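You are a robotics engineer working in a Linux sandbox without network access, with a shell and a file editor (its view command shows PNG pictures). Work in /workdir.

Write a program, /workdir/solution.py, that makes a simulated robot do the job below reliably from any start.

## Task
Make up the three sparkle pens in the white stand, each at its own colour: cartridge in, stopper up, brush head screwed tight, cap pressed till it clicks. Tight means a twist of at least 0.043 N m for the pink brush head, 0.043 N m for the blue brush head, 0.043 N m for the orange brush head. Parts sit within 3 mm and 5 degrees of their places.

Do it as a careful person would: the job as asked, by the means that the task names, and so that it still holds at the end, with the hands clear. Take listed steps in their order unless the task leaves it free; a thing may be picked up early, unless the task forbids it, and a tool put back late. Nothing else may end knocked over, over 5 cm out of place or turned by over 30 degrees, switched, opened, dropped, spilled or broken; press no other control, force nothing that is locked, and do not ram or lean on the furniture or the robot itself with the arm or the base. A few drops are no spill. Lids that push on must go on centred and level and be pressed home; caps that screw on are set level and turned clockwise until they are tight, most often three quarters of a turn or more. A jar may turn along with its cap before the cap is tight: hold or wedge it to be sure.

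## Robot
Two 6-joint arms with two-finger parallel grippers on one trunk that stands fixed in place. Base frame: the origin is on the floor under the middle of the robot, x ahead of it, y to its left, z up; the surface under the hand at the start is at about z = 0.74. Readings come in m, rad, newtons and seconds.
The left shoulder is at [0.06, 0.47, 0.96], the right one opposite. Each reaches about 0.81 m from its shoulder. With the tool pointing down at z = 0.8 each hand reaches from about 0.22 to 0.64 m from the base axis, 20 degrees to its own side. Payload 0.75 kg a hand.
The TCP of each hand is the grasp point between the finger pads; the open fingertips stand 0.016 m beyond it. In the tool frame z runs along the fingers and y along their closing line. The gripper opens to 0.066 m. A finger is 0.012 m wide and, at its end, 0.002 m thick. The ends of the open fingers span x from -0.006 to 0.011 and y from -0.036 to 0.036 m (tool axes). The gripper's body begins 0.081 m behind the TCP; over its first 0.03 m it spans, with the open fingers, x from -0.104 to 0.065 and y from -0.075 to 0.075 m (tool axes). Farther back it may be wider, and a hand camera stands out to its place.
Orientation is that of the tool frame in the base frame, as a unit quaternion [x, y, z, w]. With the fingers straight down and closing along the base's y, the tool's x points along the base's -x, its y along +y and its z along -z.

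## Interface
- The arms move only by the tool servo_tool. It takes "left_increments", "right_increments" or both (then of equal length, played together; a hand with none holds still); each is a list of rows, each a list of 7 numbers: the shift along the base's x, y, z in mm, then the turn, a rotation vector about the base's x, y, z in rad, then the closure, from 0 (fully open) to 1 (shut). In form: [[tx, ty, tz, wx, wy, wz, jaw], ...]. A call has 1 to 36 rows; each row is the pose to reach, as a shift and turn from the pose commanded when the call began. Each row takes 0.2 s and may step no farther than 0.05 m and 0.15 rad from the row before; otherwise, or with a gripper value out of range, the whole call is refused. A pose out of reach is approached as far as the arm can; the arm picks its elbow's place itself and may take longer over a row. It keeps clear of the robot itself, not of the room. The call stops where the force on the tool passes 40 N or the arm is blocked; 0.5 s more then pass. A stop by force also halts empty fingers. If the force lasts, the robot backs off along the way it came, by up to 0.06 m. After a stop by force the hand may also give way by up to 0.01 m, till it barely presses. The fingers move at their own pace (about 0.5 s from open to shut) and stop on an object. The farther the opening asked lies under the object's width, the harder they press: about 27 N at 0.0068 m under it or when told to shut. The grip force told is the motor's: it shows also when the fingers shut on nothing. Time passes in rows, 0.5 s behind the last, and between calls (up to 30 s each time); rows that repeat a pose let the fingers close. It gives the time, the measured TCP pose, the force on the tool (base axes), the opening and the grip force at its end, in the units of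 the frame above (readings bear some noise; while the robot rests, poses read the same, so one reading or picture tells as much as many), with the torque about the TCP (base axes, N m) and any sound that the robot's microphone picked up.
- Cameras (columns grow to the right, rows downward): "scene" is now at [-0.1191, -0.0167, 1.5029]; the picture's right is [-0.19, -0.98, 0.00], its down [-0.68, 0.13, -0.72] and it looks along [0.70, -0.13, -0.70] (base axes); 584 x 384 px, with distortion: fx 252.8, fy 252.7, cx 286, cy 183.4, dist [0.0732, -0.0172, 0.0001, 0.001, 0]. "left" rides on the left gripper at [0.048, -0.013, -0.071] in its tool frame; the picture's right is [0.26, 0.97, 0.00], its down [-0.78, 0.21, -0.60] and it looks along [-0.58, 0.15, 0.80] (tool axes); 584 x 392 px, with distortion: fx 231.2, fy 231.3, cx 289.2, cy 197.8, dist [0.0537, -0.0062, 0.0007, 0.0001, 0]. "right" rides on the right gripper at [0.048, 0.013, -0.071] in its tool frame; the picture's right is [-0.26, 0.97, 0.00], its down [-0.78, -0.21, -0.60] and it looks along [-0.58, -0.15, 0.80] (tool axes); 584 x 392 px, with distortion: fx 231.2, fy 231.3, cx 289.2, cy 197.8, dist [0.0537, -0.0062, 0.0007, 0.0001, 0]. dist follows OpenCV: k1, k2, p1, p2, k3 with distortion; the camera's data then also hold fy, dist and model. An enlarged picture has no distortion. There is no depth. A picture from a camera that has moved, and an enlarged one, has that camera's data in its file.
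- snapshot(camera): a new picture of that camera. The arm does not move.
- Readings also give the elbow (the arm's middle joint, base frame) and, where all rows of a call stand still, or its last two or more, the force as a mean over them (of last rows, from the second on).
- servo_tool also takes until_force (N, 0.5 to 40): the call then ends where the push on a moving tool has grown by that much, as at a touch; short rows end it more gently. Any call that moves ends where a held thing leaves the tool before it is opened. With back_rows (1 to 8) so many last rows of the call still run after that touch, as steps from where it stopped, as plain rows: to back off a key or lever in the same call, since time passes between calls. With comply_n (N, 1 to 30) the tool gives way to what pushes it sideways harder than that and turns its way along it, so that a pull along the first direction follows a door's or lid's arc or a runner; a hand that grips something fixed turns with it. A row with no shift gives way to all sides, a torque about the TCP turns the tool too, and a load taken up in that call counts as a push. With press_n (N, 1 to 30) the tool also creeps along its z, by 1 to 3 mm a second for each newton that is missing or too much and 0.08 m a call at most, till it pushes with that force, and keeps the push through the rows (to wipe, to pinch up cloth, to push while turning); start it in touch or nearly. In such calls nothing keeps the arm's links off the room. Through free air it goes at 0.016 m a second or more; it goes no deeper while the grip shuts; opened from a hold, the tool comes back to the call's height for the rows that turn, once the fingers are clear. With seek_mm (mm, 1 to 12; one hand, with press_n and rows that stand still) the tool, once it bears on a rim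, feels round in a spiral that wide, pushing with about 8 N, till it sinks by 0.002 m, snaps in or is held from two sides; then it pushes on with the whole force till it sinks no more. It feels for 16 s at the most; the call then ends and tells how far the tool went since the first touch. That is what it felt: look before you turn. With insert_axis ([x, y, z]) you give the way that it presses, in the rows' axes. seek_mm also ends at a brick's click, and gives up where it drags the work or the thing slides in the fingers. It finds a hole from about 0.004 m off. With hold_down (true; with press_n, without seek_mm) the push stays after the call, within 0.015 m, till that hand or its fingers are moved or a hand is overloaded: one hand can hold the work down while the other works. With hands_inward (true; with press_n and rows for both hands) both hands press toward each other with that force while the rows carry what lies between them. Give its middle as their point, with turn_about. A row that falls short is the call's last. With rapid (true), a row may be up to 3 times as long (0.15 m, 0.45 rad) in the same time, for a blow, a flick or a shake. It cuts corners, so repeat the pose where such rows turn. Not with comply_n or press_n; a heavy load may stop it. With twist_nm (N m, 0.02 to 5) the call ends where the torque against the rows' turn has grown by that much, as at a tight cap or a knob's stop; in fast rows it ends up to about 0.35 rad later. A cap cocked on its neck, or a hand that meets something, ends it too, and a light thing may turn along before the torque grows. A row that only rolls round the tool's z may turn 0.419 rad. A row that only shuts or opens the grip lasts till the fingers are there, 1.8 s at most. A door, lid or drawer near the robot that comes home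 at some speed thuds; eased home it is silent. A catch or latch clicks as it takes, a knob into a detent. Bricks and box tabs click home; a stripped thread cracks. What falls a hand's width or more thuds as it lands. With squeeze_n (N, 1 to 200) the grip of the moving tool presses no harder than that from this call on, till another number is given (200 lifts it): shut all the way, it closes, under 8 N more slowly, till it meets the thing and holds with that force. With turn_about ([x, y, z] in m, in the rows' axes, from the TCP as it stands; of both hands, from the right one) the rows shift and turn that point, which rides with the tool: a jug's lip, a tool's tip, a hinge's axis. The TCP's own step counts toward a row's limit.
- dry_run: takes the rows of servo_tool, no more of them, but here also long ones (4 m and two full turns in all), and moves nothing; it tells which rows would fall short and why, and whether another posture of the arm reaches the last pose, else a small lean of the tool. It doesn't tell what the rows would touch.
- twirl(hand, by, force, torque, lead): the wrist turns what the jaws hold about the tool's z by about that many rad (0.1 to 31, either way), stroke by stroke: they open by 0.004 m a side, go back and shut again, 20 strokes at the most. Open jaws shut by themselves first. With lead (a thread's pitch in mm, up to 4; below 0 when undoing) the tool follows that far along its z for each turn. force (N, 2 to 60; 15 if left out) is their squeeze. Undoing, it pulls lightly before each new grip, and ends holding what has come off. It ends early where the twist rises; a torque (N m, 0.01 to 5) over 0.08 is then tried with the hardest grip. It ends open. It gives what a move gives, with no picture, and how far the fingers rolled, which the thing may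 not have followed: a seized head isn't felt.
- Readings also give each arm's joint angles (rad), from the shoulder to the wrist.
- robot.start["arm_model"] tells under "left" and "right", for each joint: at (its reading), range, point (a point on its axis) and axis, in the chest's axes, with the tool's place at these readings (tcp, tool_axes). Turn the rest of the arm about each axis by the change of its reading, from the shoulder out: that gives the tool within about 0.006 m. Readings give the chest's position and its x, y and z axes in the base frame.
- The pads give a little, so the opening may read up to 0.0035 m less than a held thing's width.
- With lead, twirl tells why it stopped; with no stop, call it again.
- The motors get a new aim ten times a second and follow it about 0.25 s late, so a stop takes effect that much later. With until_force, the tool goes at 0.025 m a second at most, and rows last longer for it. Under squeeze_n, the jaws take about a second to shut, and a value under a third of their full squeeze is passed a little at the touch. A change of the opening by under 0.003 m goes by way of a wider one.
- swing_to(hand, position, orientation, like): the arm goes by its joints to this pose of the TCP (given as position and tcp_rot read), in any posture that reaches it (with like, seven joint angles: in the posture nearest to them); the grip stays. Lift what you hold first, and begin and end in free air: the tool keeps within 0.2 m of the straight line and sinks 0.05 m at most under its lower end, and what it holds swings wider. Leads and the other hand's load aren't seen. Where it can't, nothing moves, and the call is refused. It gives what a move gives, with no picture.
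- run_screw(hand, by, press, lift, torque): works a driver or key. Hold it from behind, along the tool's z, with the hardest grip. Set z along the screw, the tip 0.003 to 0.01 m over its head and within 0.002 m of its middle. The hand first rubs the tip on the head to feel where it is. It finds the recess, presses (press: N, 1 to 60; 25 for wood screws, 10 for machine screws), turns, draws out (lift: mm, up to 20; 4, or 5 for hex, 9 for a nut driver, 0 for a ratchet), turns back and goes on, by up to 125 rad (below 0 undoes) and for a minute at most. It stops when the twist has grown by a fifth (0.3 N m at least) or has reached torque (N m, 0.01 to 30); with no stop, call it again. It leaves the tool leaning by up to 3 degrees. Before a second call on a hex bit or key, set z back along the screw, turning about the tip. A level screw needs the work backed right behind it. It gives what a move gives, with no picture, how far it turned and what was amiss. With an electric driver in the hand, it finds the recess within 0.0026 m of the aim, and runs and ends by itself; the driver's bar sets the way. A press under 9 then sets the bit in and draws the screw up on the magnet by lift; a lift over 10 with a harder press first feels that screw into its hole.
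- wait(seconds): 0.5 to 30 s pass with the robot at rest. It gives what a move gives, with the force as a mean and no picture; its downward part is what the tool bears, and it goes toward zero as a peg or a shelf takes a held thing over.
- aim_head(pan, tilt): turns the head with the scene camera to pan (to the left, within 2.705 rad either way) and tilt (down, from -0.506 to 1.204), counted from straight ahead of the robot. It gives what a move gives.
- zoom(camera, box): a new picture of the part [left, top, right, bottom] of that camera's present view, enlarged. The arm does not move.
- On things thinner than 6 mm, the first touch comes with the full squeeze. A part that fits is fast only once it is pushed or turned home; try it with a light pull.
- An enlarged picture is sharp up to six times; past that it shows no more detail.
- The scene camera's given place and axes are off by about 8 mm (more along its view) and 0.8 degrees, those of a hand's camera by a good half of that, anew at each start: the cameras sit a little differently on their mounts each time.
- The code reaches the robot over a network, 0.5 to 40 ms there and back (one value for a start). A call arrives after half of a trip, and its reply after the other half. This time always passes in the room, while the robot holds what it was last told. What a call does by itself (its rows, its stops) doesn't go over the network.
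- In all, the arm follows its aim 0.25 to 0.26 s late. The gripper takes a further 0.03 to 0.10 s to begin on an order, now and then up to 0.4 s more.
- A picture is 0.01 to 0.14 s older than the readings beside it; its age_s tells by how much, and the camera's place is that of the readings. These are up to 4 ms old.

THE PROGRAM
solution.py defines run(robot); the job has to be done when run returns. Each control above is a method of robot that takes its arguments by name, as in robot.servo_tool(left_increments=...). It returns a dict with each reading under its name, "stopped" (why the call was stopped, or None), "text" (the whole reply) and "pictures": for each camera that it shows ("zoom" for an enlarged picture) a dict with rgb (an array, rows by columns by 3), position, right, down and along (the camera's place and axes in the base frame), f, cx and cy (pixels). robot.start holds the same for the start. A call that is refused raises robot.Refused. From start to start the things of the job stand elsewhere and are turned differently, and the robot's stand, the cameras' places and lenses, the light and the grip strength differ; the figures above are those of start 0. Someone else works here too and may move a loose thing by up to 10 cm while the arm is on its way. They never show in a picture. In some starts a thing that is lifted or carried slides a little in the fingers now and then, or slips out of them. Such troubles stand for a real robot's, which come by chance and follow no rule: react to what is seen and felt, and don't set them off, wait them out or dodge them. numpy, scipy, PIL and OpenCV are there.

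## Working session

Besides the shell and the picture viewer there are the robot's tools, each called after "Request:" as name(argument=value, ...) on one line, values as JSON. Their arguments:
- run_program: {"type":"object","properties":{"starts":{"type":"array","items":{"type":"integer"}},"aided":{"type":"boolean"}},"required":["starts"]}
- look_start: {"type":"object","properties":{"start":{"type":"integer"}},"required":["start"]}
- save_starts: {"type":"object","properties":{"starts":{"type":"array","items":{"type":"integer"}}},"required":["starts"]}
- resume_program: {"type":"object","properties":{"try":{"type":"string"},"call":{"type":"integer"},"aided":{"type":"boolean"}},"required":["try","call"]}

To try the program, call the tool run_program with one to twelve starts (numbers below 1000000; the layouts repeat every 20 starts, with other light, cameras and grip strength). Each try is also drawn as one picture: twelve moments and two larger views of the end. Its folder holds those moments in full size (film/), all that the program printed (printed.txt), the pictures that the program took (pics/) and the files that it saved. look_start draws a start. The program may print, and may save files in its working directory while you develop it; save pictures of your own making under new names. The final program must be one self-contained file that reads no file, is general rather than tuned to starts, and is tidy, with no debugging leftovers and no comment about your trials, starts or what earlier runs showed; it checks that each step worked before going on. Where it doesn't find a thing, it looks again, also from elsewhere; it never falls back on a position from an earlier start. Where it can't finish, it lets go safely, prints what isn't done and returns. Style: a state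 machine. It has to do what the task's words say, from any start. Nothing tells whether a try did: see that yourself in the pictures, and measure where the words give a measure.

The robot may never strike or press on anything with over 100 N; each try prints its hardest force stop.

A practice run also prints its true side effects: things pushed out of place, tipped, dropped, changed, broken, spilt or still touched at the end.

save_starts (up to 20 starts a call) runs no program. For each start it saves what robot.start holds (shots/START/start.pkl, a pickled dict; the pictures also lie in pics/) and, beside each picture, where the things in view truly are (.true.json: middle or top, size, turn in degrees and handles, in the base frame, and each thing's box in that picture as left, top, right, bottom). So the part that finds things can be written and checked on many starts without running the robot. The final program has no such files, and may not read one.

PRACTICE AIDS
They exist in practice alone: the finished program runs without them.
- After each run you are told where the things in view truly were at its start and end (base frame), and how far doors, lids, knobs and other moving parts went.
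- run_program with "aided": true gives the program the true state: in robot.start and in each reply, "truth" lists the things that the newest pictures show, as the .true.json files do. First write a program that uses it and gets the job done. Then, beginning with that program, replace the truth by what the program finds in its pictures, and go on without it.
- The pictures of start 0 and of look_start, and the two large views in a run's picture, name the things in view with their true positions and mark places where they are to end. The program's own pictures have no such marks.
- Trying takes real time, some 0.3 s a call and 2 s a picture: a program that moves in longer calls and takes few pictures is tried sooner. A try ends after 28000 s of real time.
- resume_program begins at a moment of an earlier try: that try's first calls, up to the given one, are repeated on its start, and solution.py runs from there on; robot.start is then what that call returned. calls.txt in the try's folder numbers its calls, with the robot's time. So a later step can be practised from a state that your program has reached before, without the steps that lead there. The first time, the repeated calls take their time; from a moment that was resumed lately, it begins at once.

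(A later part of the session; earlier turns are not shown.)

Request:
run_program(starts=[100,101,102,103,104,105,106,107,108,109,110,111], aided=true)

```text
start 100: the program ran to its end; ended at 2050 s after 1662 calls; force stops 0; side effects: none; picture: runs/036_start100/film.png
truly, at the start (base frame, m): pink pen barrel middle [0.52, 0.28, 0.797], turned -90.0 degrees; pink ink cartridge middle [0.39, 0.225, 0.793], turned -90.0 degrees; blue pen barrel middle [0.52, 0.225, 0.797], turned -76.0 degrees; blue ink cartridge middle [0.39, 0.335, 0.793], turned -90.0 degrees; orange pen barrel middle [0.52, 0.335, 0.797], turned -110.0 degrees; orange ink cartridge middle [0.39, 0.28, 0.793], turned -90.0 degrees; pink brush head middle [0.431, -0.209, 0.776], turned -115.0 degrees; pink brush cap middle [0.352, -0.178, 0.77], turned -11.0 degrees; blue brush head middle [0.524, -0.039, 0.776], turned 66.0 degrees; blue brush cap middle [0.342, -0.25, 0.77], turned -121.0 degrees; orange brush head middle [0.476, -0.133, 0.776], turned 12.0 degrees; orange brush cap middle [0.345, -0.04, 0.77], turned 142.0 degrees; pen stand middle [0.49, 0.07, 0.767], turned -90.0 degrees; black project board middle [0.45, 0.07, 0.756], turned -90.0 degrees; address label middle [0.575, 0.51, 0.815], turned -90.0 degrees
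truly, at the end (base frame, m): pink pen barrel middle [0.49, 0.12, 0.803], turned -150.0 degrees; blue pen barrel middle [0.49, 0.07, 0.803], turned -150.0 degrees; orange pen barrel middle [0.489, 0.02, 0.803], turned -91.0 degrees; pink brush head middle [0.49, 0.12, 0.864], turned -24.0 degrees; pink brush cap middle [0.49, 0.12, 0.878], turned -61.0 degrees; blue brush head middle [0.49, 0.07, 0.864], turned -143.0 degrees; blue brush cap middle [0.49, 0.07, 0.878], turned 29.0 degrees; orange brush head middle [0.489, 0.02, 0.864], turned -123.0 degrees; orange brush cap middle [0.489, 0.02, 0.878], turned -127.0 degrees; red mailer right front ear middle [0.325, 0.645, 0.741], turned to -0.0 degrees (shut 90.0, open 0.0); red mailer right inner wall middle [0.41, 0.572, 0.741], turned to 0.0 degrees (shut 90.0, open 0.0); red mailer right wall top middle [0.41, 0.604, 0.741], turned to 0.0 degrees (shut 90.0, open 0.0); red mailer right outer wall middle [0.41, 0.637, 0.741], turned to -0.0 degrees (shut 90.0, open 0.0); address label middle [0.575, 0.51, 0.815], turned -90.0 degrees; red mailer front wall middle [0.324, 0.76, 0.741], turned to 0.0 degrees (shut 90.0, open 0.0); red mailer right back ear middle [0.494, 0.645, 0.741], turned to 0.0 degrees (shut 90.0, open 0.0)
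truly, parts that move: red mailer right front ear turns from 90 (shut) to 0 (open) degrees: -0 at the start, -0 to -0 on the way, -0 at the end; red mailer right inner wall turns from 90 (shut) to 0 (open) degrees: 0 at the start, 0 to 0 on the way, 0 at the end; red mailer right wall top turns from 90 (shut) to 0 (open) degrees: 0 at the start, 0 to 0 on the way, 0 at the end; red mailer right outer wall turns from 90 (shut) to 0 (open) degrees: -0 at the start, -0 to -0 on the way, -0 at the end; red mailer front wall turns from 90 (shut) to 0 (open) degrees: 0 at the start, 0 to 0 on the way, 0 at the end; red mailer right back ear turns from 90 (shut) to 0 (open) degrees: 0 at the start, 0 to 0 on the way, 0 at the end
orange barrel: in place
blue barrel: in place
pink barrel: in place
orange cartridge: in place
blue cartridge: in place
pink cartridge: in place
pink head: in place
blue head: in place
orange head: in place
pink cap: in place
blue cap: in place
orange cap: in place
All three pens are made up.

start 101: the program ran to its end; ended at 1988 s after 1578 calls; force stops 0; side effects: none; picture: runs/036_start101/film.png
truly, at the start (base frame, m): pink pen barrel middle [0.47, 0.33, 0.797], turned -90.0 degrees; pink ink cartridge middle [0.34, 0.275, 0.793], turned -90.0 degrees; blue pen barrel middle [0.47, 0.275, 0.797], turned -76.0 degrees; blue ink cartridge middle [0.34, 0.385, 0.793], turned -90.0 degrees; orange pen barrel middle [0.47, 0.385, 0.797], turned -110.0 degrees; orange ink cartridge middle [0.34, 0.33, 0.793], turned -90.0 degrees; pink brush head middle [0.563, -0.177, 0.776], turned -168.0 degrees; pink brush cap middle [0.373, -0.111, 0.77], turned -152.0 degrees; blue brush head middle [0.517, -0.059,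 0.776], turned -88.0 degrees; blue brush cap middle [0.365, -0.187, 0.77], turned -94.0 degrees; orange brush head middle [0.564, -0.119, 0.776], turned -32.0 degrees; orange brush cap middle [0.314, -0.071, 0.77], turned -104.0 degrees; pen stand middle [0.44, 0.12, 0.767], turned -90.0 degrees; black project board middle [0.4, 0.12, 0.756], turned -90.0 degrees; address label middle [0.526, 0.56, 0.815], turned -90.0 degrees; sparkle pen leaflet middle [0.706, 0.202, 0.873], turned -82.0 degrees
truly, at the end (base frame, m): pink pen barrel middle [0.44, 0.17, 0.803], turned -151.0 degrees; blue pen barrel middle [0.44, 0.12, 0.803], turned -151.0 degrees; orange pen barrel middle [0.44, 0.069, 0.803], turned -150.0 degrees; pink brush head middle [0.44, 0.17, 0.864], turned -17.0 degrees; pink brush cap middle [0.44, 0.17, 0.878], turned -125.0 degrees; blue brush head middle [0.44, 0.12, 0.864], turned 168.0 degrees; blue brush cap middle [0.44, 0.12, 0.878], turned 132.0 degrees; orange brush head middle [0.44, 0.069, 0.864], turned 118.0 degrees; orange brush cap middle [0.44, 0.069, 0.878], turned -59.0 degrees; address label middle [0.526, 0.56, 0.815], turned -90.0 degrees; red mailer right inner wall middle [0.36, 0.622, 0.741], turned to 0.0 degrees (shut 90.0, open 0.0); red mailer right wall top middle [0.36, 0.654, 0.741], turned to 0.0 degrees (shut 90.0, open 0.0); red mailer right front ear middle [0.275, 0.695, 0.741], turned to -0.0 degrees (shut 90.0, open 0.0); red mailer right outer wall middle [0.36, 0.687, 0.741], turned to -0.0 degrees (shut 90.0, open 0.0); red mailer right back ear middle [0.445, 0.695, 0.741], turned to 0.0 degrees (shut 90.0, open 0.0); label feeder middle [0.566, 0.56, 0.777], turned -90.0 degrees
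truly, parts that move: red mailer right inner wall turns from 90 (shut) to 0 (open) degrees: 0 at the start, 0 to 0 on the way, 0 at the end; red mailer right wall top turns from 90 (shut) to 0 (open) degrees: 0 at the start, 0 to 0 on the way, 0 at the end; red mailer right front ear turns from 90 (shut) to 0 (open) degrees: -0 at the start, -0 to -0 on the way, -0 at the end; red mailer right outer wall turns from 90 (shut) to 0 (open) degrees: -0 at the start, -0 to -0 on the way, -0 at the end; red mailer right back ear turns from 90 (shut) to 0 (open) degrees: 0 at the start, 0 to 0 on the way, 0 at the end
orange barrel: in place
blue barrel: in place
pink barrel: in place
orange cartridge: in place
blue cartridge: in place
pink cartridge: in place
pink head: in place
blue head: in place
orange head: in place
pink cap: in place
blue cap: in place
orange cap: in place
All three pens are made up.

start 102: the program ran to its end; ended at 2039 s after 1630 calls; force stops 0; side effects: none; picture: runs/036_start102/film.png
truly, at the start (base frame, m): pink pen barrel middle [0.52, 0.23, 0.797], turned -90.0 degrees; pink ink cartridge middle [0.39, 0.175, 0.793], turned -90.0 degrees; blue pen barrel middle [0.52, 0.175, 0.797], turned -76.0 degrees; blue ink cartridge middle [0.39, 0.285, 0.793], turned -90.0 degrees; orange pen barrel middle [0.52, 0.285, 0.797], turned -110.0 degrees; orange ink cartridge middle [0.39, 0.23, 0.793], turned -90.0 degrees; pink brush head middle [0.49, -0.23, 0.776], turned -117.0 degrees; pink brush cap middle [0.293, -0.209, 0.77], turned 95.0 degrees; blue brush head middle [0.52, -0.135, 0.776], turned -90.0 degrees; blue brush cap middle [0.382, -0.336, 0.77], turned -38.0 degrees; orange brush head middle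 [0.529, -0.172, 0.776], turned -13.0 degrees; orange brush cap middle [0.438, -0.138, 0.77], turned -19.0 degrees; black project board middle [0.45, 0.02, 0.756], turned -90.0 degrees; pen stand middle [0.49, 0.02, 0.767], turned -90.0 degrees
truly, at the end (base frame, m): pink pen barrel middle [0.49, 0.07, 0.803], turned -150.0 degrees; blue pen barrel middle [0.49, 0.02, 0.803], turned -150.0 degrees; orange pen barrel middle [0.49, -0.03, 0.803], turned -90.0 degrees; pink brush head middle [0.49, 0.07, 0.864], turned -12.0 degrees; pink brush cap middle [0.49, 0.07, 0.878], turned -54.0 degrees; blue brush head middle [0.49, 0.02, 0.864], turned 150.0 degrees; blue brush cap middle [0.49, 0.02, 0.878], turned 114.0 degrees; orange brush head middle [0.49, -0.03, 0.864], turned 141.0 degrees; orange brush cap middle [0.49, -0.03, 0.878], turned -63.0 degrees; red mailer right front ear middle [0.325, 0.595, 0.741], turned to -0.0 degrees (shut 90.0, open 0.0); red mailer right wall top middle [0.41, 0.554, 0.741], turned to 0.0 degrees (shut 90.0, open 0.0); red mailer right outer wall middle [0.41, 0.587, 0.741], turned to -0.0 degrees (shut 90.0, open 0.0); red mailer right inner wall middle [0.41, 0.522, 0.741], turned to 0.0 degrees (shut 90.0, open 0.0); red mailer front wall middle [0.324, 0.71, 0.741], turned to 0.0 degrees (shut 90.0, open 0.0); red mailer middle [0.41, 0.71, 0.741], turned -90.0 degrees; address label middle [0.575, 0.46, 0.815], turned -90.0 degrees
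truly, parts that move: red mailer right front ear turns from 90 (shut) to 0 (open) degrees: -0 at the start, -0 to -0 on the way, -0 at the end; red mailer right wall top turns from 90 (shut) to 0 (open) degrees: 0 at the start, 0 to 0 on the way, 0 at the end; red mailer right outer wall turns from 90 (shut) to 0 (open) degrees: -0 at the start, -0 to -0 on the way, -0 at the end; red mailer right inner wall turns from 90 (shut) to 0 (open) degrees: 0 at the start, 0 to 0 on the way, 0 at the end; red mailer front wall turns from 90 (shut) to 0 (open) degrees: 0 at the start, 0 to 0 on the way, 0 at the end; red mailer right back ear turns from 90 (shut) to 0 (open) degrees: 0 at the start, 0 to 0 on the way, 0 at the end
orange barrel: in place
blue barrel: in place
pink barrel: in place
orange cartridge: in place
blue cartridge: in place
pink cartridge: in place
pink head: in place
blue head: in place
orange head: in place
pink cap: in place
blue cap: in place
orange cap: in place
All three pens are made up.

start 103: the program ran to its end; ended at 2071 s after 1648 calls; force stops 0; side effects: none; picture: runs/036_start103/film.png
truly, at the start (base frame, m): pink pen barrel middle [0.52, 0.18, 0.797], turned -90.0 degrees; pink ink cartridge middle [0.39, 0.125, 0.793], turned -90.0 degrees; blue pen barrel middle [0.52, 0.125, 0.797], turned -76.0 degrees; blue ink cartridge middle [0.39, 0.235, 0.793], turned -90.0 degrees; orange pen barrel middle [0.52, 0.235, 0.797], turned -110.0 degrees; orange ink cartridge middle [0.39, 0.18, 0.793], turned -90.0 degrees; pink brush head middle [0.459, -0.365, 0.776], turned -60.0 degrees; pink brush cap middle [0.427, -0.18, 0.77], turned 36.0 degrees; blue brush head middle [0.497, -0.152, 0.776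], turned -73.0 degrees; blue brush cap middle [0.364, -0.343, 0.77], turned -8.0 degrees; orange brush head middle [0.57, -0.261, 0.776], turned -5.0 degrees; orange brush cap middle [0.419, -0.132, 0.77], turned -26.0 degrees; pen stand middle [0.49, -0.03, 0.767], turned -90.0 degrees; black project board middle [0.45, -0.03, 0.756], turned -90.0 degrees
truly, at the end (base frame, m): pink pen barrel middle [0.49, 0.02, 0.803], turned -150.0 degrees; blue pen barrel middle [0.49, -0.03, 0.803], turned -151.0 degrees; orange pen barrel middle [0.49, -0.081, 0.803], turned -90.0 degrees; pink brush head middle [0.49, 0.02, 0.864], turned -92.0 degrees; pink brush cap middle [0.49, 0.02, 0.878], turned -66.0 degrees; blue brush head middle [0.49, -0.03, 0.864], turned 54.0 degrees; blue brush cap middle [0.49, -0.03, 0.878], turned 173.0 degrees; orange brush head middle [0.49, -0.081, 0.864], turned -154.0 degrees; orange brush cap middle [0.49, -0.081, 0.878], turned 16.0 degrees; red mailer right front ear middle [0.325, 0.545, 0.741], turned to -0.0 degrees (shut 90.0, open 0.0); red mailer front wall middle [0.324, 0.66, 0.741], turned to 0.0 degrees (shut 90.0, open 0.0); red mailer right outer wall middle [0.41, 0.537, 0.741], turned to -0.0 degrees (shut 90.0, open 0.0); red mailer right wall top middle [0.41, 0.504, 0.741], turned to 0.0 degrees (shut 90.0, open 0.0); red mailer right inner wall middle [0.41, 0.472, 0.741], turned to 0.0 degrees (shut 90.0, open 0.0); red mailer middle [0.41, 0.66, 0.741], turned -90.0 degrees; red mailer right back ear middle [0.495, 0.545, 0.741], turned to 0.0 degrees (shut 90.0, open 0.0)
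truly, parts that move: red mailer right front ear turns from 90 (shut) to 0 (open) degrees: -0 at the start, -0 to -0 on the way, -0 at the end; red mailer front wall turns from 90 (shut) to 0 (open) degrees: 0 at the start, 0 to 0 on the way, 0 at the end; red mailer right outer wall turns from 90 (shut) to 0 (open) degrees: -0 at the start, -0 to -0 on the way, -0 at the end; red mailer right wall top turns from 90 (shut) to 0 (open) degrees: 0 at the start, 0 to 0 on the way, 0 at the end; red mailer right inner wall turns from 90 (shut) to 0 (open) degrees: 0 at the start, 0 to 0 on the way, 0 at the end; red mailer right back ear turns from 90 (shut) to 0 (open) degrees: 0 at the start, 0 to 0 on the way, 0 at the end
orange barrel: the fingers met something
orange barrel: in place
blue barrel: in place
pink barrel: in place
orange cartridge: in place
blue cartridge: in place
pink cartridge: in place
pink head: in place
blue head: in place
orange head: in place
pink cap: in place
blue cap: in place
orange cap: in place
All three pens are made up.

start 104: the program ran to its end; ended at 2053 s after 1611 calls; force stops 0; side effects: none; picture: runs/036_start104/film.png
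truly, at the start (base frame, m): pink pen barrel middle [0.52, 0.13, 0.797], turned -90.0 degrees; pink ink cartridge middle [0.39, 0.075, 0.793], turned -90.0 degrees; blue pen barrel middle [0.52, 0.075, 0.797], turned -76.0 degrees; blue ink cartridge middle [0.39, 0.185, 0.793], turned -90.0 degrees; orange pen barrel middle [0.52, 0.185, 0.797], turned -110.0 degrees; orange ink cartridge middle [0.39, 0.13, 0.793], turned -90.0 degrees; pink brush head middle [0.545, -0.374, 0.776], turned 127.0 degrees; pink brush cap middle [0.43, -0.255, 0.77], turned 110.0 degrees; blue brush head middle [0.546, -0.169, 0.776], turned 111.0 degrees; blue brush cap middle [0.44, -0.355, 0.77], turned 104.0 degrees; orange brush head middle [0.556, -0.328, 0.776], turned -71.0 degrees; orange brush cap middle [0.402, -0.209, 0.77], turned 152.0 degrees; black project board middle [0.45, -0.08, 0.756], turned -90.0 degrees; pen stand middle [0.49, -0.08, 0.767], turned -90.0 degrees; address label middle [0.575, 0.36, 0.815], turned -90.0 degrees; red mailer right inner wall middle [0.41, 0.422, 0.741], turned to 0.0 degrees (shut 90.0, open 0.0)
truly, at the end (base frame, m): pink pen barrel middle [0.49, -0.03, 0.803], turned -150.0 degrees; blue pen barrel middle [0.49, -0.08, 0.803], turned -150.0 degrees; orange pen barrel middle [0.489, -0.13, 0.803], turned -30.0 degrees; pink brush head middle [0.49, -0.03, 0.864], turned -93.0 degrees; pink brush cap middle [0.49, -0.03, 0.878], turned -69.0 degrees; blue brush head middle [0.49, -0.08, 0.864], turned -145.0 degrees; blue brush cap middle [0.49, -0.08, 0.878], turned -60.0 degrees; orange brush head middle [0.489, -0.13, 0.864], turned 156.0 degrees; orange brush cap middle [0.489, -0.13, 0.878], turned -100.0 degrees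; red mailer front wall middle [0.324, 0.61, 0.741], turned to 0.0 degrees (shut 90.0, open 0.0); red mailer right front ear middle [0.325, 0.495, 0.741], turned to -0.0 degrees (shut 90.0, open 0.0); red mailer middle [0.41, 0.61, 0.741], turned -90.0 degrees; red mailer right outer wall middle [0.41, 0.487, 0.741], turned to -0.0 degrees (shut 90.0, open 0.0); red mailer right wall top middle [0.41, 0.454, 0.741], turned to 0.0 degrees (shut 90.0, open 0.0); red mailer right inner wall middle [0.41, 0.422, 0.741], turned to 0.0 degrees (shut 90.0, open 0.0); red mailer left front ear middle [0.325, 0.725, 0.741], turned to -0.0 degrees (shut 90.0, open 0.0)
truly, parts that move: red mailer right inner wall turns from 90 (shut) to 0 (open) degrees: 0 at the start, 0 to 0 on the way, 0 at the end; red mailer front wall turns from 90 (shut) to 0 (open) degrees: 0 at the start, 0 to 0 on the way, 0 at the end; red mailer right front ear turns from 90 (shut) to 0 (open) degrees: -0 at the start, -0 to -0 on the way, -0 at the end; red mailer right outer wall turns from 90 (shut) to 0 (open) degrees: -0 at the start, -0 to -0 on the way, -0 at the end; red mailer right wall top turns from 90 (shut) to 0 (open) degrees: 0 at the start, 0 to 0 on the way, 0 at the end; red mailer left front ear turns from 90 (shut) to 0 (open) degrees: -0 at the start, -0 to -0 on the way, -0 at the end
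orange barrel: it sits in the fingers so that it can't be put in
orange barrel: in place
blue barrel: in place
pink barrel: in place
orange cartridge: in place
blue cartridge: in place
pink cartridge: in place
pink head: in place
blue head: in place
orange head: in place
pink cap: in place
blue cap: in place
orange cap: in place
All three pens are made up.

start 105: the program ran to its end; ended at 2056 s after 1569 calls; force stops 0; side effects: none; picture: runs/036_start105/film.png
truly, at the start (base frame, m): pink pen barrel middle [0.42, 0.13, 0.797], turned -90.0 degrees; pink ink cartridge middle [0.29, 0.075, 0.793], turned -90.0 degrees; blue pen barrel middle [0.42, 0.075, 0.797], turned -76.0 degrees; blue ink cartridge middle [0.29, 0.185, 0.793], turned -90.0 degrees; orange pen barrel middle [0.42, 0.185, 0.797], turned -110.0 degrees; orange ink cartridge middle [0.29, 0.13, 0.793], turned -90.0 degrees; pink brush head middle [0.477, -0.355, 0.776], turned 136.0 degrees; pink brush cap middle [0.27, -0.291, 0.77], turned 16.0 degrees; blue brush head middle [0.331, -0.275, 0.776], turned -102.0 degrees; blue brush cap middle [0.277, -0.383, 0.77], turned -153.0 degrees; orange brush head middle [0.377, -0.317, 0.776], turned -45.0 degrees; orange brush cap middle [0.315, -0.17, 0.77], turned 36.0 degrees; pen stand middle [0.39, -0.08, 0.767], turned -90.0 degrees; black project board middle [0.35, -0.08, 0.756], turned -90.0 degrees; address label middle [0.475, 0.36, 0.815], turned -90.0 degrees
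truly, at the end (base frame, m): pink pen barrel middle [0.39, -0.03, 0.803], turned -150.0 degrees; blue pen barrel middle [0.39, -0.08, 0.803], turned -151.0 degrees; orange pen barrel middle [0.39, -0.13, 0.803], turned -31.0 degrees; pink brush head middle [0.39, -0.03, 0.864], turned -150.0 degrees; pink brush cap middle [0.39, -0.03, 0.878], turned -126.0 degrees; blue brush head middle [0.39, -0.08, 0.864], turned -117.0 degrees; blue brush cap middle [0.39, -0.08, 0.878], turned 12.0 degrees; orange brush head middle [0.39, -0.13, 0.864], turned -57.0 degrees; orange brush cap middle [0.39, -0.13, 0.878], turned 112.0 degrees; red mailer right outer wall middle [0.31, 0.487, 0.741], turned to -0.0 degrees (shut 90.0, open 0.0); red mailer middle [0.31, 0.61, 0.741], turned -90.0 degrees; red mailer right wall top middle [0.31, 0.454, 0.741], turned to 0.0 degrees (shut 90.0, open 0.0); red mailer right back ear middle [0.394, 0.495, 0.741], turned to 0.0 degrees (shut 90.0, open 0.0); red mailer right front ear middle [0.225, 0.495, 0.741], turned to -0.0 degrees (shut 90.0, open 0.0); red mailer back wall middle [0.396, 0.61, 0.741], turned to -0.0 degrees (shut 90.0, open 0.0); red mailer front wall middle [0.224, 0.61, 0.741], turned to 0.0 degrees (shut 90.0, open 0.0)
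truly, parts that move: red mailer right outer wall turns from 90 (shut) to 0 (open) degrees: -0 at the start, -0 to -0 on the way, -0 at the end; red mailer front wall turns from 90 (shut) to 0 (open) degrees: 0 at the start, 0 to 0 on the way, 0 at the end; red mailer right front ear turns from 90 (shut) to 0 (open) degrees: -0 at the start, -0 to -0 on the way, -0 at the end; red mailer right inner wall turns from 90 (shut) to 0 (open) degrees: 0 at the start, 0 to 0 on the way, 0 at the end; red mailer right wall top turns from 90 (shut) to 0 (open) degrees: 0 at the start, 0 to 0 on the way, 0 at the end; red mailer right back ear turns from 90 (shut) to 0 (open) degrees: 0 at the start, 0 to 0 on the way, 0 at the end; red mailer back wall turns from 90 (shut) to 0 (open) degrees: -0 at the start, -0 to -0 on the way, -0 at the end
orange barrel: in place
blue barrel: in place
pink barrel: in place
orange cartridge: in place
blue cartridge: in place
pink cartridge: in place
pink head: in place
blue head: in place
orange head: in place
pink cap: in place
blue cap: in place
orange cap: in place
All three pens are made up.

start 106: the program ran to its end; ended at 1925 s after 1514 calls; force stops 0; side effects: none; picture: runs/036_start106/film.png
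truly, at the start (base frame, m): pink pen barrel middle [0.47, 0.28, 0.797], turned -90.0 degrees; pink ink cartridge middle [0.34, 0.225, 0.793], turned -90.0 degrees; blue pen barrel middle [0.47, 0.225, 0.797], turned -76.0 degrees; blue ink cartridge middle [0.34, 0.335, 0.793], turned -90.0 degrees; orange pen barrel middle [0.47, 0.335, 0.797], turned -110.0 degrees; orange ink cartridge middle [0.34, 0.28, 0.793], turned -90.0 degrees; pink brush head middle [0.512, -0.261, 0.776], turned 164.0 degrees; pink brush cap middle [0.388, -0.158, 0.77], turned -50.0 degrees; blue brush head middle [0.431, -0.098, 0.776], turned 26.0 degrees; blue brush cap middle [0.351, -0.317, 0.748], turned -179.0 degrees; orange brush head middle [0.55, -0.159, 0.776], turned 91.0 degrees; orange brush cap middle [0.331, -0.118, 0.77], turned -42.0 degrees; pen stand middle [0.44, 0.07, 0.767], turned -90.0 degrees; black project board middle [0.4, 0.07, 0.756], turned -90.0 degrees; address label middle [0.526, 0.51, 0.815], turned -90.0 degrees; label feeder middle [0.566, 0.51, 0.777], turned -90.0 degrees
truly, at the end (base frame, m): pink pen barrel middle [0.44, 0.119, 0.803], turned -90.0 degrees; blue pen barrel middle [0.44, 0.07, 0.803], turned -150.0 degrees; orange pen barrel middle [0.439, 0.019, 0.803], turned -152.0 degrees; pink brush head middle [0.44, 0.119, 0.864], turned 118.0 degrees; pink brush cap middle [0.44, 0.119, 0.878], turned -170.0 degrees; blue brush head middle [0.44, 0.07, 0.864], turned 163.0 degrees; blue brush cap middle [0.44, 0.07, 0.878], turned -64.0 degrees; orange brush head middle [0.439, 0.019, 0.864], turned -30.0 degrees; orange brush cap middle [0.439, 0.019, 0.878], turned 3.0 degrees; red mailer right front ear middle [0.275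, 0.645, 0.741], turned to -0.0 degrees (shut 90.0, open 0.0); red mailer right inner wall middle [0.36, 0.572, 0.741], turned to 0.0 degrees (shut 90.0, open 0.0); red mailer right wall top middle [0.36, 0.604, 0.741], turned to 0.0 degrees (shut 90.0, open 0.0); red mailer right outer wall middle [0.36, 0.637, 0.741], turned to -0.0 degrees (shut 90.0, open 0.0); address label middle [0.526, 0.51, 0.815], turned -90.0 degrees; red mailer right back ear middle [0.445, 0.645, 0.741], turned to 0.0 degrees (shut 90.0, open 0.0); red mailer front wall middle [0.274, 0.76, 0.741], turned to 0.0 degrees (shut 90.0, open 0.0)
truly, parts that move: red mailer right inner wall turns from 90 (shut) to 0 (open) degrees: 0 at the start, 0 to 0 on the way, 0 at the end; red mailer right wall top turns from 90 (shut) to 0 (open) degrees: 0 at the start, 0 to 0 on the way, 0 at the end; red mailer right front ear turns from 90 (shut) to 0 (open) degrees: -0 at the start, -0 to -0 on the way, -0 at the end; red mailer right outer wall turns from 90 (shut) to 0 (open) degrees: -0 at the start, -0 to -0 on the way, -0 at the end; red mailer right back ear turns from 90 (shut) to 0 (open) degrees: 0 at the start, 0 to 0 on the way, 0 at the end; red mailer front wall turns from 90 (shut) to 0 (open) degrees: 0 at the start, 0 to 0 on the way, 0 at the end
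orange barrel: in place
blue barrel: in place
pink barrel: in place
orange cartridge: in place
blue cartridge: in place
pink cartridge: in place
pink head: in place
blue head: in place
orange head: in place
pink cap: in place
blue cap: in place
orange cap: in place
All three pens are made up.

start 107: the program ran to its end; ended at 1897 s after 1426 calls; force stops 0; side effects: none; picture: runs/036_start107/film.png
truly, at the start (base frame, m): pink pen barrel middle [0.47, 0.18, 0.797], turned -90.0 degrees; pink ink cartridge middle [0.34, 0.125, 0.793], turned -90.0 degrees; blue pen barrel middle [0.47, 0.125, 0.797], turned -76.0 degrees; blue ink cartridge middle [0.34, 0.235, 0.793], turned -90.0 degrees; orange pen barrel middle [0.47, 0.235, 0.797], turned -110.0 degrees; orange ink cartridge middle [0.34, 0.18, 0.793], turned -90.0 degrees; pink brush head middle [0.47, -0.366, 0.776], turned 33.0 degrees; pink brush cap middle [0.418, -0.225, 0.77], turned 1.0 degrees; blue brush head middle [0.458, -0.194, 0.776], turned 21.0 degrees; blue brush cap middle [0.398, -0.341, 0.77], turned 172.0 degrees; orange brush head middle [0.468, -0.274, 0.776], turned 91.0 degrees; orange brush cap middle [0.416, -0.171, 0.77], turned 167.0 degrees; pen stand middle [0.44, -0.03, 0.767], turned -90.0 degrees; black project board middle [0.4, -0.03, 0.756], turned -90.0 degrees; sparkle pen leaflet middle [0.704, 0.057, 0.873], turned -90.0 degrees; address label middle [0.526, 0.41, 0.815], turned -90.0 degrees
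truly, at the end (base frame, m): pink pen barrel middle [0.44, 0.02, 0.803], turned -91.0 degrees; blue pen barrel middle [0.44, -0.03, 0.803], turned -150.0 degrees; orange pen barrel middle [0.44, -0.081, 0.803], turned -31.0 degrees; pink brush head middle [0.44, 0.02, 0.864], turned 167.0 degrees; pink brush cap middle [0.44, 0.02, 0.878], turned -45.0 degrees; blue brush head middle [0.44, -0.03, 0.864], turned 6.0 degrees; blue brush cap middle [0.44, -0.03, 0.878], turned -11.0 degrees; orange brush head middle [0.44, -0.081, 0.864], turned 59.0 degrees; orange brush cap middle [0.44, -0.081, 0.878], turned 123.0 degrees; red mailer right front ear middle [0.275, 0.545, 0.741], turned to -0.0 degrees (shut 90.0, open 0.0); red mailer right outer wall middle [0.36, 0.537, 0.741], turned to -0.0 degrees (shut 90.0, open 0.0); red mailer right wall top middle [0.36, 0.504, 0.741], turned to 0.0 degrees (shut 90.0, open 0.0); red mailer front wall middle [0.274, 0.66, 0.741], turned to 0.0 degrees (shut 90.0, open 0.0); red mailer right inner wall middle [0.36, 0.472, 0.741], turned to 0.0 degrees (shut 90.0, open 0.0); red mailer middle [0.36, 0.66, 0.741], turned -90.0 degrees; red mailer right back ear middle [0.445, 0.545, 0.741], turned to 0.0 degrees (shut 90.0, open 0.0)
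truly, parts that move: red mailer right front ear turns from 90 (shut) to 0 (open) degrees: -0 at the start, -0 to -0 on the way, -0 at the end; red mailer right outer wall turns from 90 (shut) to 0 (open) degrees: -0 at the start, -0 to -0 on the way, -0 at the end; red mailer right wall top turns from 90 (shut) to 0 (open) degrees: 0 at the start, 0 to 0 on the way, 0 at the end; red mailer front wall turns from 90 (shut) to 0 (open) degrees: 0 at the start, 0 to 0 on the way, 0 at the end; red mailer right inner wall turns from 90 (shut) to 0 (open) degrees: 0 at the start, 0 to 0 on the way, 0 at the end; red mailer right back ear turns from 90 (shut) to 0 (open) degrees: 0 at the start, 0 to 0 on the way, 0 at the end
orange barrel: in place
blue barrel: in place
pink barrel: in place
orange cartridge: in place
blue cartridge: in place
pink cartridge: in place
pink head: in place
blue head: in place
orange head: in place
pink cap: in place
blue cap: in place
orange cap: in place
All three pens are made up.

start 108: the program ran to its end; ended at 1890 s after 1504 calls; force stops 0; side effects: none; picture: runs/036_start108/film.png
truly, at the start (base frame, m): pink pen barrel middle [0.42, 0.23, 0.797], turned -90.0 degrees; pink ink cartridge middle [0.29, 0.175, 0.793], turned -90.0 degrees; blue pen barrel middle [0.42, 0.175, 0.797], turned -76.0 degrees; blue ink cartridge middle [0.29, 0.285, 0.793], turned -90.0 degrees; orange pen barrel middle [0.42, 0.285, 0.797], turned -110.0 degrees; orange ink cartridge middle [0.29, 0.23, 0.793], turned -90.0 degrees; pink brush head middle [0.487, -0.309, 0.776], turned 113.0 degrees; pink brush cap middle [0.277, -0.187, 0.77], turned -122.0 degrees; blue brush head middle [0.475, -0.123, 0.776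], turned -105.0 degrees; blue brush cap middle [0.331, -0.288, 0.77], turned 23.0 degrees; orange brush head middle [0.369, -0.215, 0.776], turned -88.0 degrees; orange brush cap middle [0.336, -0.079, 0.77], turned -97.0 degrees; pen stand middle [0.39, 0.02, 0.767], turned -90.0 degrees; black project board middle [0.35, 0.02, 0.756], turned -90.0 degrees; sparkle pen leaflet middle [0.67, 0.02, 0.873], turned -79.0 degrees; address label middle [0.476, 0.46, 0.815], turned -90.0 degrees
truly, at the end (base frame, m): pink pen barrel middle [0.39, 0.069, 0.803], turned -150.0 degrees; blue pen barrel middle [0.39, 0.019, 0.803], turned -150.0 degrees; orange pen barrel middle [0.389, -0.031, 0.803], turned -91.0 degrees; pink brush head middle [0.39, 0.069, 0.864], turned 19.0 degrees; pink brush cap middle [0.39, 0.069, 0.878], turned 118.0 degrees; blue brush head middle [0.39, 0.019, 0.864], turned 106.0 degrees; blue brush cap middle [0.39, 0.019, 0.878], turned -98.0 degrees; orange brush head middle [0.389, -0.031, 0.864], turned -44.0 degrees; orange brush cap middle [0.389, -0.031, 0.878], turned -53.0 degrees; address label middle [0.476, 0.46, 0.815], turned -90.0 degrees; red mailer right wall top middle [0.31, 0.554, 0.741], turned to 0.0 degrees (shut 90.0, open 0.0); red mailer right inner wall middle [0.31, 0.522, 0.741], turned to 0.0 degrees (shut 90.0, open 0.0); red mailer right outer wall middle [0.31, 0.587, 0.741], turned to -0.0 degrees (shut 90.0, open 0.0); red mailer right front ear middle [0.225, 0.595, 0.741], turned to -0.0 degrees (shut 90.0, open 0.0); red mailer right back ear middle [0.395, 0.595, 0.741], turned to 0.0 degrees (shut 90.0, open 0.0); red mailer middle [0.31, 0.71, 0.741], turned -90.0 degrees
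truly, parts that move: red mailer right wall top turns from 90 (shut) to 0 (open) degrees: 0 at the start, 0 to 0 on the way, 0 at the end; red mailer right outer wall turns from 90 (shut) to 0 (open) degrees: -0 at the start, -0 to -0 on the way, -0 at the end; red mailer right inner wall turns from 90 (shut) to 0 (open) degrees: 0 at the start, 0 to 0 on the way, 0 at the end; red mailer right back ear turns from 90 (shut) to 0 (open) degrees: 0 at the start, 0 to 0 on the way, 0 at the end; red mailer right front ear turns from 90 (shut) to 0 (open) degrees: -0 at the start, -0 to -0 on the way, -0 at the end
orange barrel: in place
blue barrel: in place
pink barrel: in place
orange cartridge: in place
blue cartridge: in place
pink cartridge: in place
pink head: in place
blue head: in place
orange head: in place
pink cap: in place
blue cap: in place
orange cap: in place
All three pens are made up.

start 109: the program ran to its end; ended at 2083 s after 1603 calls; force stops 0; side effects: none; picture: runs/036_start109/film.png
truly, at the start (base frame, m): pink pen barrel middle [0.57, 0.23, 0.797], turned -90.0 degrees; pink ink cartridge middle [0.44, 0.175, 0.793], turned -90.0 degrees; blue pen barrel middle [0.57, 0.175, 0.797], turned -76.0 degrees; blue ink cartridge middle [0.44, 0.285, 0.793], turned -90.0 degrees; orange pen barrel middle [0.57, 0.285, 0.797], turned -110.0 degrees; orange ink cartridge middle [0.44, 0.23, 0.793], turned -90.0 degrees; pink brush head middle [0.506, -0.301, 0.776], turned 30.0 degrees; pink brush cap middle [0.44, -0.19, 0.77], turned -90.0 degrees; blue brush head middle [0.481, -0.168, 0.776], turned -115.0 degrees; blue brush cap middle [0.377, -0.279, 0.77], turned -180.0 degrees; orange brush head middle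 [0.592, -0.21, 0.776], turned 103.0 degrees; orange brush cap middle [0.383, -0.109, 0.77], turned 103.0 degrees; pen stand middle [0.54, 0.02, 0.767], turned -90.0 degrees; black project board middle [0.5, 0.02, 0.756], turned -90.0 degrees
truly, at the end (base frame, m): pink pen barrel middle [0.54, 0.07, 0.803], turned -150.0 degrees; blue pen barrel middle [0.54, 0.02, 0.803], turned -150.0 degrees; orange pen barrel middle [0.54, -0.031, 0.803], turned -90.0 degrees; pink brush head middle [0.54, 0.07, 0.864], turned 150.0 degrees; pink brush cap middle [0.54, 0.07, 0.878], turned 145.0 degrees; blue brush head middle [0.54, 0.02, 0.864], turned 5.0 degrees; blue brush cap middle [0.54, 0.02, 0.878], turned 30.0 degrees; orange brush head middle [0.54, -0.031, 0.864], turned 25.0 degrees; orange brush cap middle [0.54, -0.031, 0.878], turned -18.0 degrees; red mailer right front ear middle [0.375, 0.595, 0.741], turned to -0.0 degrees (shut 90.0, open 0.0); red mailer right wall top middle [0.46, 0.554, 0.741], turned to 0.0 degrees (shut 90.0, open 0.0); red mailer right outer wall middle [0.46, 0.587, 0.741], turned to -0.0 degrees (shut 90.0, open 0.0); red mailer right inner wall middle [0.46, 0.522, 0.741], turned to 0.0 degrees (shut 90.0, open 0.0); red mailer front wall middle [0.374, 0.71, 0.741], turned to 0.0 degrees (shut 90.0, open 0.0); red mailer middle [0.46, 0.71, 0.741], turned -90.0 degrees; red mailer right back ear middle [0.545, 0.595, 0.741], turned to 0.0 degrees (shut 90.0, open 0.0)
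truly, parts that move: red mailer right front ear turns from 90 (shut) to 0 (open) degrees: -0 at the start, -0 to -0 on the way, -0 at the end; red mailer front wall turns from 90 (shut) to 0 (open) degrees: 0 at the start, 0 to 0 on the way, 0 at the end; red mailer right wall top turns from 90 (shut) to 0 (open) degrees: 0 at the start, 0 to 0 on the way, 0 at the end; red mailer right outer wall turns from 90 (shut) to 0 (open) degrees: -0 at the start, -0 to -0 on the way, -0 at the end; red mailer right inner wall turns from 90 (shut) to 0 (open) degrees: 0 at the start, 0 to 0 on the way, 0 at the end; red mailer right back ear turns from 90 (shut) to 0 (open) degrees: 0 at the start, 0 to 0 on the way, 0 at the end
orange barrel: in place
blue barrel: in place
pink barrel: in place
orange cartridge: in place
blue cartridge: in place
pink cartridge: in place
pink head: in place
blue head: in place
orange head: in place
pink cap: in place
blue cap: in place
orange cap: in place
All three pens are made up.

start 110: the program ran to its end; ended at 2077 s after 1610 calls; force stops 0; side effects: none; picture: runs/036_start110/film.png
truly, at the start (base frame, m): pink pen barrel middle [0.57, 0.18, 0.797], turned -90.0 degrees; pink ink cartridge middle [0.44, 0.125, 0.793], turned -90.0 degrees; blue pen barrel middle [0.57, 0.125, 0.797], turned -76.0 degrees; blue ink cartridge middle [0.44, 0.235, 0.793], turned -90.0 degrees; orange pen barrel middle [0.57, 0.235, 0.797], turned -110.0 degrees; orange ink cartridge middle [0.44, 0.18, 0.793], turned -90.0 degrees; pink brush head middle [0.497, -0.331, 0.776], turned 138.0 degrees; pink brush cap middle [0.37, -0.244, 0.77], turned 81.0 degrees; blue brush head middle [0.625, -0.19, 0.776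], turned -56.0 degrees; blue brush cap middle [0.471, -0.384, 0.77], turned -110.0 degrees; orange brush head middle [0.542, -0.247, 0.776], turned 29.0 degrees; orange brush cap middle [0.387, -0.199, 0.77], turned 132.0 degrees; black project board middle [0.5, -0.03, 0.756], turned -90.0 degrees; pen stand middle [0.54, -0.03, 0.767], turned -90.0 degrees; address label middle [0.625, 0.41, 0.815], turned -90.0 degrees; red mailer right inner wall middle [0.46, 0.472, 0.741], turned to 0.0 degrees (shut 90.0, open 0.0)
truly, at the end (base frame, m): pink pen barrel middle [0.54, 0.02, 0.803], turned -90.0 degrees; blue pen barrel middle [0.54, -0.03, 0.803], turned -150.0 degrees; orange pen barrel middle [0.54, -0.08, 0.803], turned -90.0 degrees; pink brush head middle [0.54, 0.02, 0.864], turned -132.0 degrees; pink brush cap middle [0.54, 0.02, 0.878], turned -53.0 degrees; blue brush head middle [0.54, -0.03, 0.864], turned -173.0 degrees; blue brush cap middle [0.54, -0.03, 0.878], turned 13.0 degrees; orange brush head middle [0.54, -0.08, 0.864], turned -107.0 degrees; orange brush cap middle [0.54, -0.08, 0.878], turned -59.0 degrees; red mailer right front ear middle [0.375, 0.545, 0.741], turned to -0.0 degrees (shut 90.0, open 0.0); red mailer front wall middle [0.374, 0.66, 0.741], turned to 0.0 degrees (shut 90.0, open 0.0); red mailer right outer wall middle [0.46, 0.537, 0.741], turned to -0.0 degrees (shut 90.0, open 0.0); red mailer right wall top middle [0.46, 0.504, 0.741], turned to 0.0 degrees (shut 90.0, open 0.0); red mailer right inner wall middle [0.46, 0.472, 0.741], turned to 0.0 degrees (shut 90.0, open 0.0); red mailer middle [0.46, 0.66, 0.741], turned -90.0 degrees; red mailer left front ear middle [0.375, 0.775, 0.741], turned to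 -0.0 degrees (shut 90.0, open 0.0)
truly, parts that move: red mailer right inner wall turns from 90 (shut) to 0 (open) degrees: 0 at the start, 0 to 0 on the way, 0 at the end; red mailer right front ear turns from 90 (shut) to 0 (open) degrees: -0 at the start, -0 to -0 on the way, -0 at the end; red mailer front wall turns from 90 (shut) to 0 (open) degrees: 0 at the start, 0 to 0 on the way, 0 at the end; red mailer right outer wall turns from 90 (shut) to 0 (open) degrees: -0 at the start, -0 to -0 on the way, -0 at the end; red mailer right wall top turns from 90 (shut) to 0 (open) degrees: 0 at the start, 0 to 0 on the way, 0 at the end; red mailer left front ear turns from 90 (shut) to 0 (open) degrees: -0 at the start, -0 to -0 on the way, -0 at the end
orange barrel: in place
blue barrel: in place
pink barrel: in place
orange cartridge: in place
blue cartridge: in place
pink cartridge: in place
pink head: in place
blue head: in place
orange head: in place
pink cap: in place
blue cap: in place
orange cap: in place
All three pens are made up.

start 111: the program ran to its end; ended at 1931 s after 1505 calls; force stops 0; side effects: none; picture: runs/036_start111/film.png
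truly, at the start (base frame, m): pink pen barrel middle [0.52, 0.28, 0.797], turned -90.0 degrees; pink ink cartridge middle [0.39, 0.225, 0.793], turned -90.0 degrees; blue pen barrel middle [0.52, 0.225, 0.797], turned -76.0 degrees; blue ink cartridge middle [0.39, 0.335, 0.793], turned -90.0 degrees; orange pen barrel middle [0.52, 0.335, 0.797], turned -110.0 degrees; orange ink cartridge middle [0.39, 0.28, 0.793], turned -90.0 degrees; pink brush head middle [0.472, -0.168, 0.776], turned 51.0 degrees; pink brush cap middle [0.34, -0.117, 0.77], turned 15.0 degrees; blue brush head middle [0.551, 0.03, 0.776], turned -16.0 degrees; blue brush cap middle [0.391, -0.163, 0.77], turned 113.0 degrees; orange brush head middle [0.558, -0.126, 0.776], turned -121.0 degrees; orange brush cap middle [0.42, 0.027, 0.77], turned 60.0 degrees; pen stand middle [0.49, 0.07, 0.767], turned -90.0 degrees; black project board middle [0.45, 0.07, 0.756], turned -90.0 degrees; address label middle [0.576, 0.51, 0.815], turned -90.0 degrees; label feeder middle [0.616, 0.51, 0.777], turned -90.0 degrees
truly, at the end (base frame, m): pink pen barrel middle [0.49, 0.12, 0.803], turned -150.0 degrees; blue pen barrel middle [0.49, 0.07, 0.803], turned -150.0 degrees; orange pen barrel middle [0.49, 0.02, 0.803], turned -90.0 degrees; orange ink cartridge middle [0.491, 0.02, 0.813], turned 85.0 degrees; pink brush head middle [0.49, 0.12, 0.864], turned 142.0 degrees; pink brush cap middle [0.49, 0.12, 0.878], turned 31.0 degrees; blue brush head middle [0.49, 0.07, 0.864], turned -150.0 degrees; blue brush cap middle [0.49, 0.07, 0.878], turned -126.0 degrees; orange brush head middle [0.629, 0.046, 0.749], turned 177.0 degrees; orange brush cap middle [0.42, 0.027, 0.77], turned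 60.0 degrees; red mailer right front ear middle [0.325, 0.645, 0.741], turned to -0.0 degrees (shut 90.0, open 0.0); red mailer right inner wall middle [0.41, 0.572, 0.741], turned to 0.0 degrees (shut 90.0, open 0.0); red mailer right wall top middle [0.41, 0.604, 0.741], turned to 0.0 degrees (shut 90.0, open 0.0); red mailer right outer wall middle [0.41, 0.637, 0.741], turned to -0.0 degrees (shut 90.0, open 0.0); address label middle [0.576, 0.51, 0.815], turned -90.0 degrees; red mailer front wall middle [0.324, 0.76, 0.741], turned to 0.0 degrees (shut 90.0, open 0.0)
truly, parts that move: red mailer right front ear turns from 90 (shut) to 0 (open) degrees: -0 at the start, -0 to -0 on the way, -0 at the end; red mailer right inner wall turns from 90 (shut) to 0 (open) degrees: 0 at the start, 0 to 0 on the way, 0 at the end; red mailer right wall top turns from 90 (shut) to 0 (open) degrees: 0 at the start, 0 to 0 on the way, 0 at the end; red mailer right outer wall turns from 90 (shut) to 0 (open) degrees: -0 at the start, -0 to -0 on the way, -0 at the end; red mailer front wall turns from 90 (shut) to 0 (open) degrees: 0 at the start, 0 to 0 on the way, 0 at the end; red mailer right back ear turns from 90 (shut) to 0 (open) degrees: 0 at the start, 0 to 0 on the way, 0 at the end
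orange barrel: in place
blue barrel: in place
pink barrel: in place
orange cartridge: in place
blue cartridge: in place
pink cartridge: in place
pink head: in place
blue head: in place
orange head: the fingers did not close on it
orange head: it is not in its place
orange head: neither hand can take it
orange head: neither hand can take it
orange head: neither hand can take it
orange head: neither hand can take it
orange head: neither hand can take it
orange head: neither hand can take it
pink cap: in place
blue cap: in place
Not done: orange head, orange cap
```

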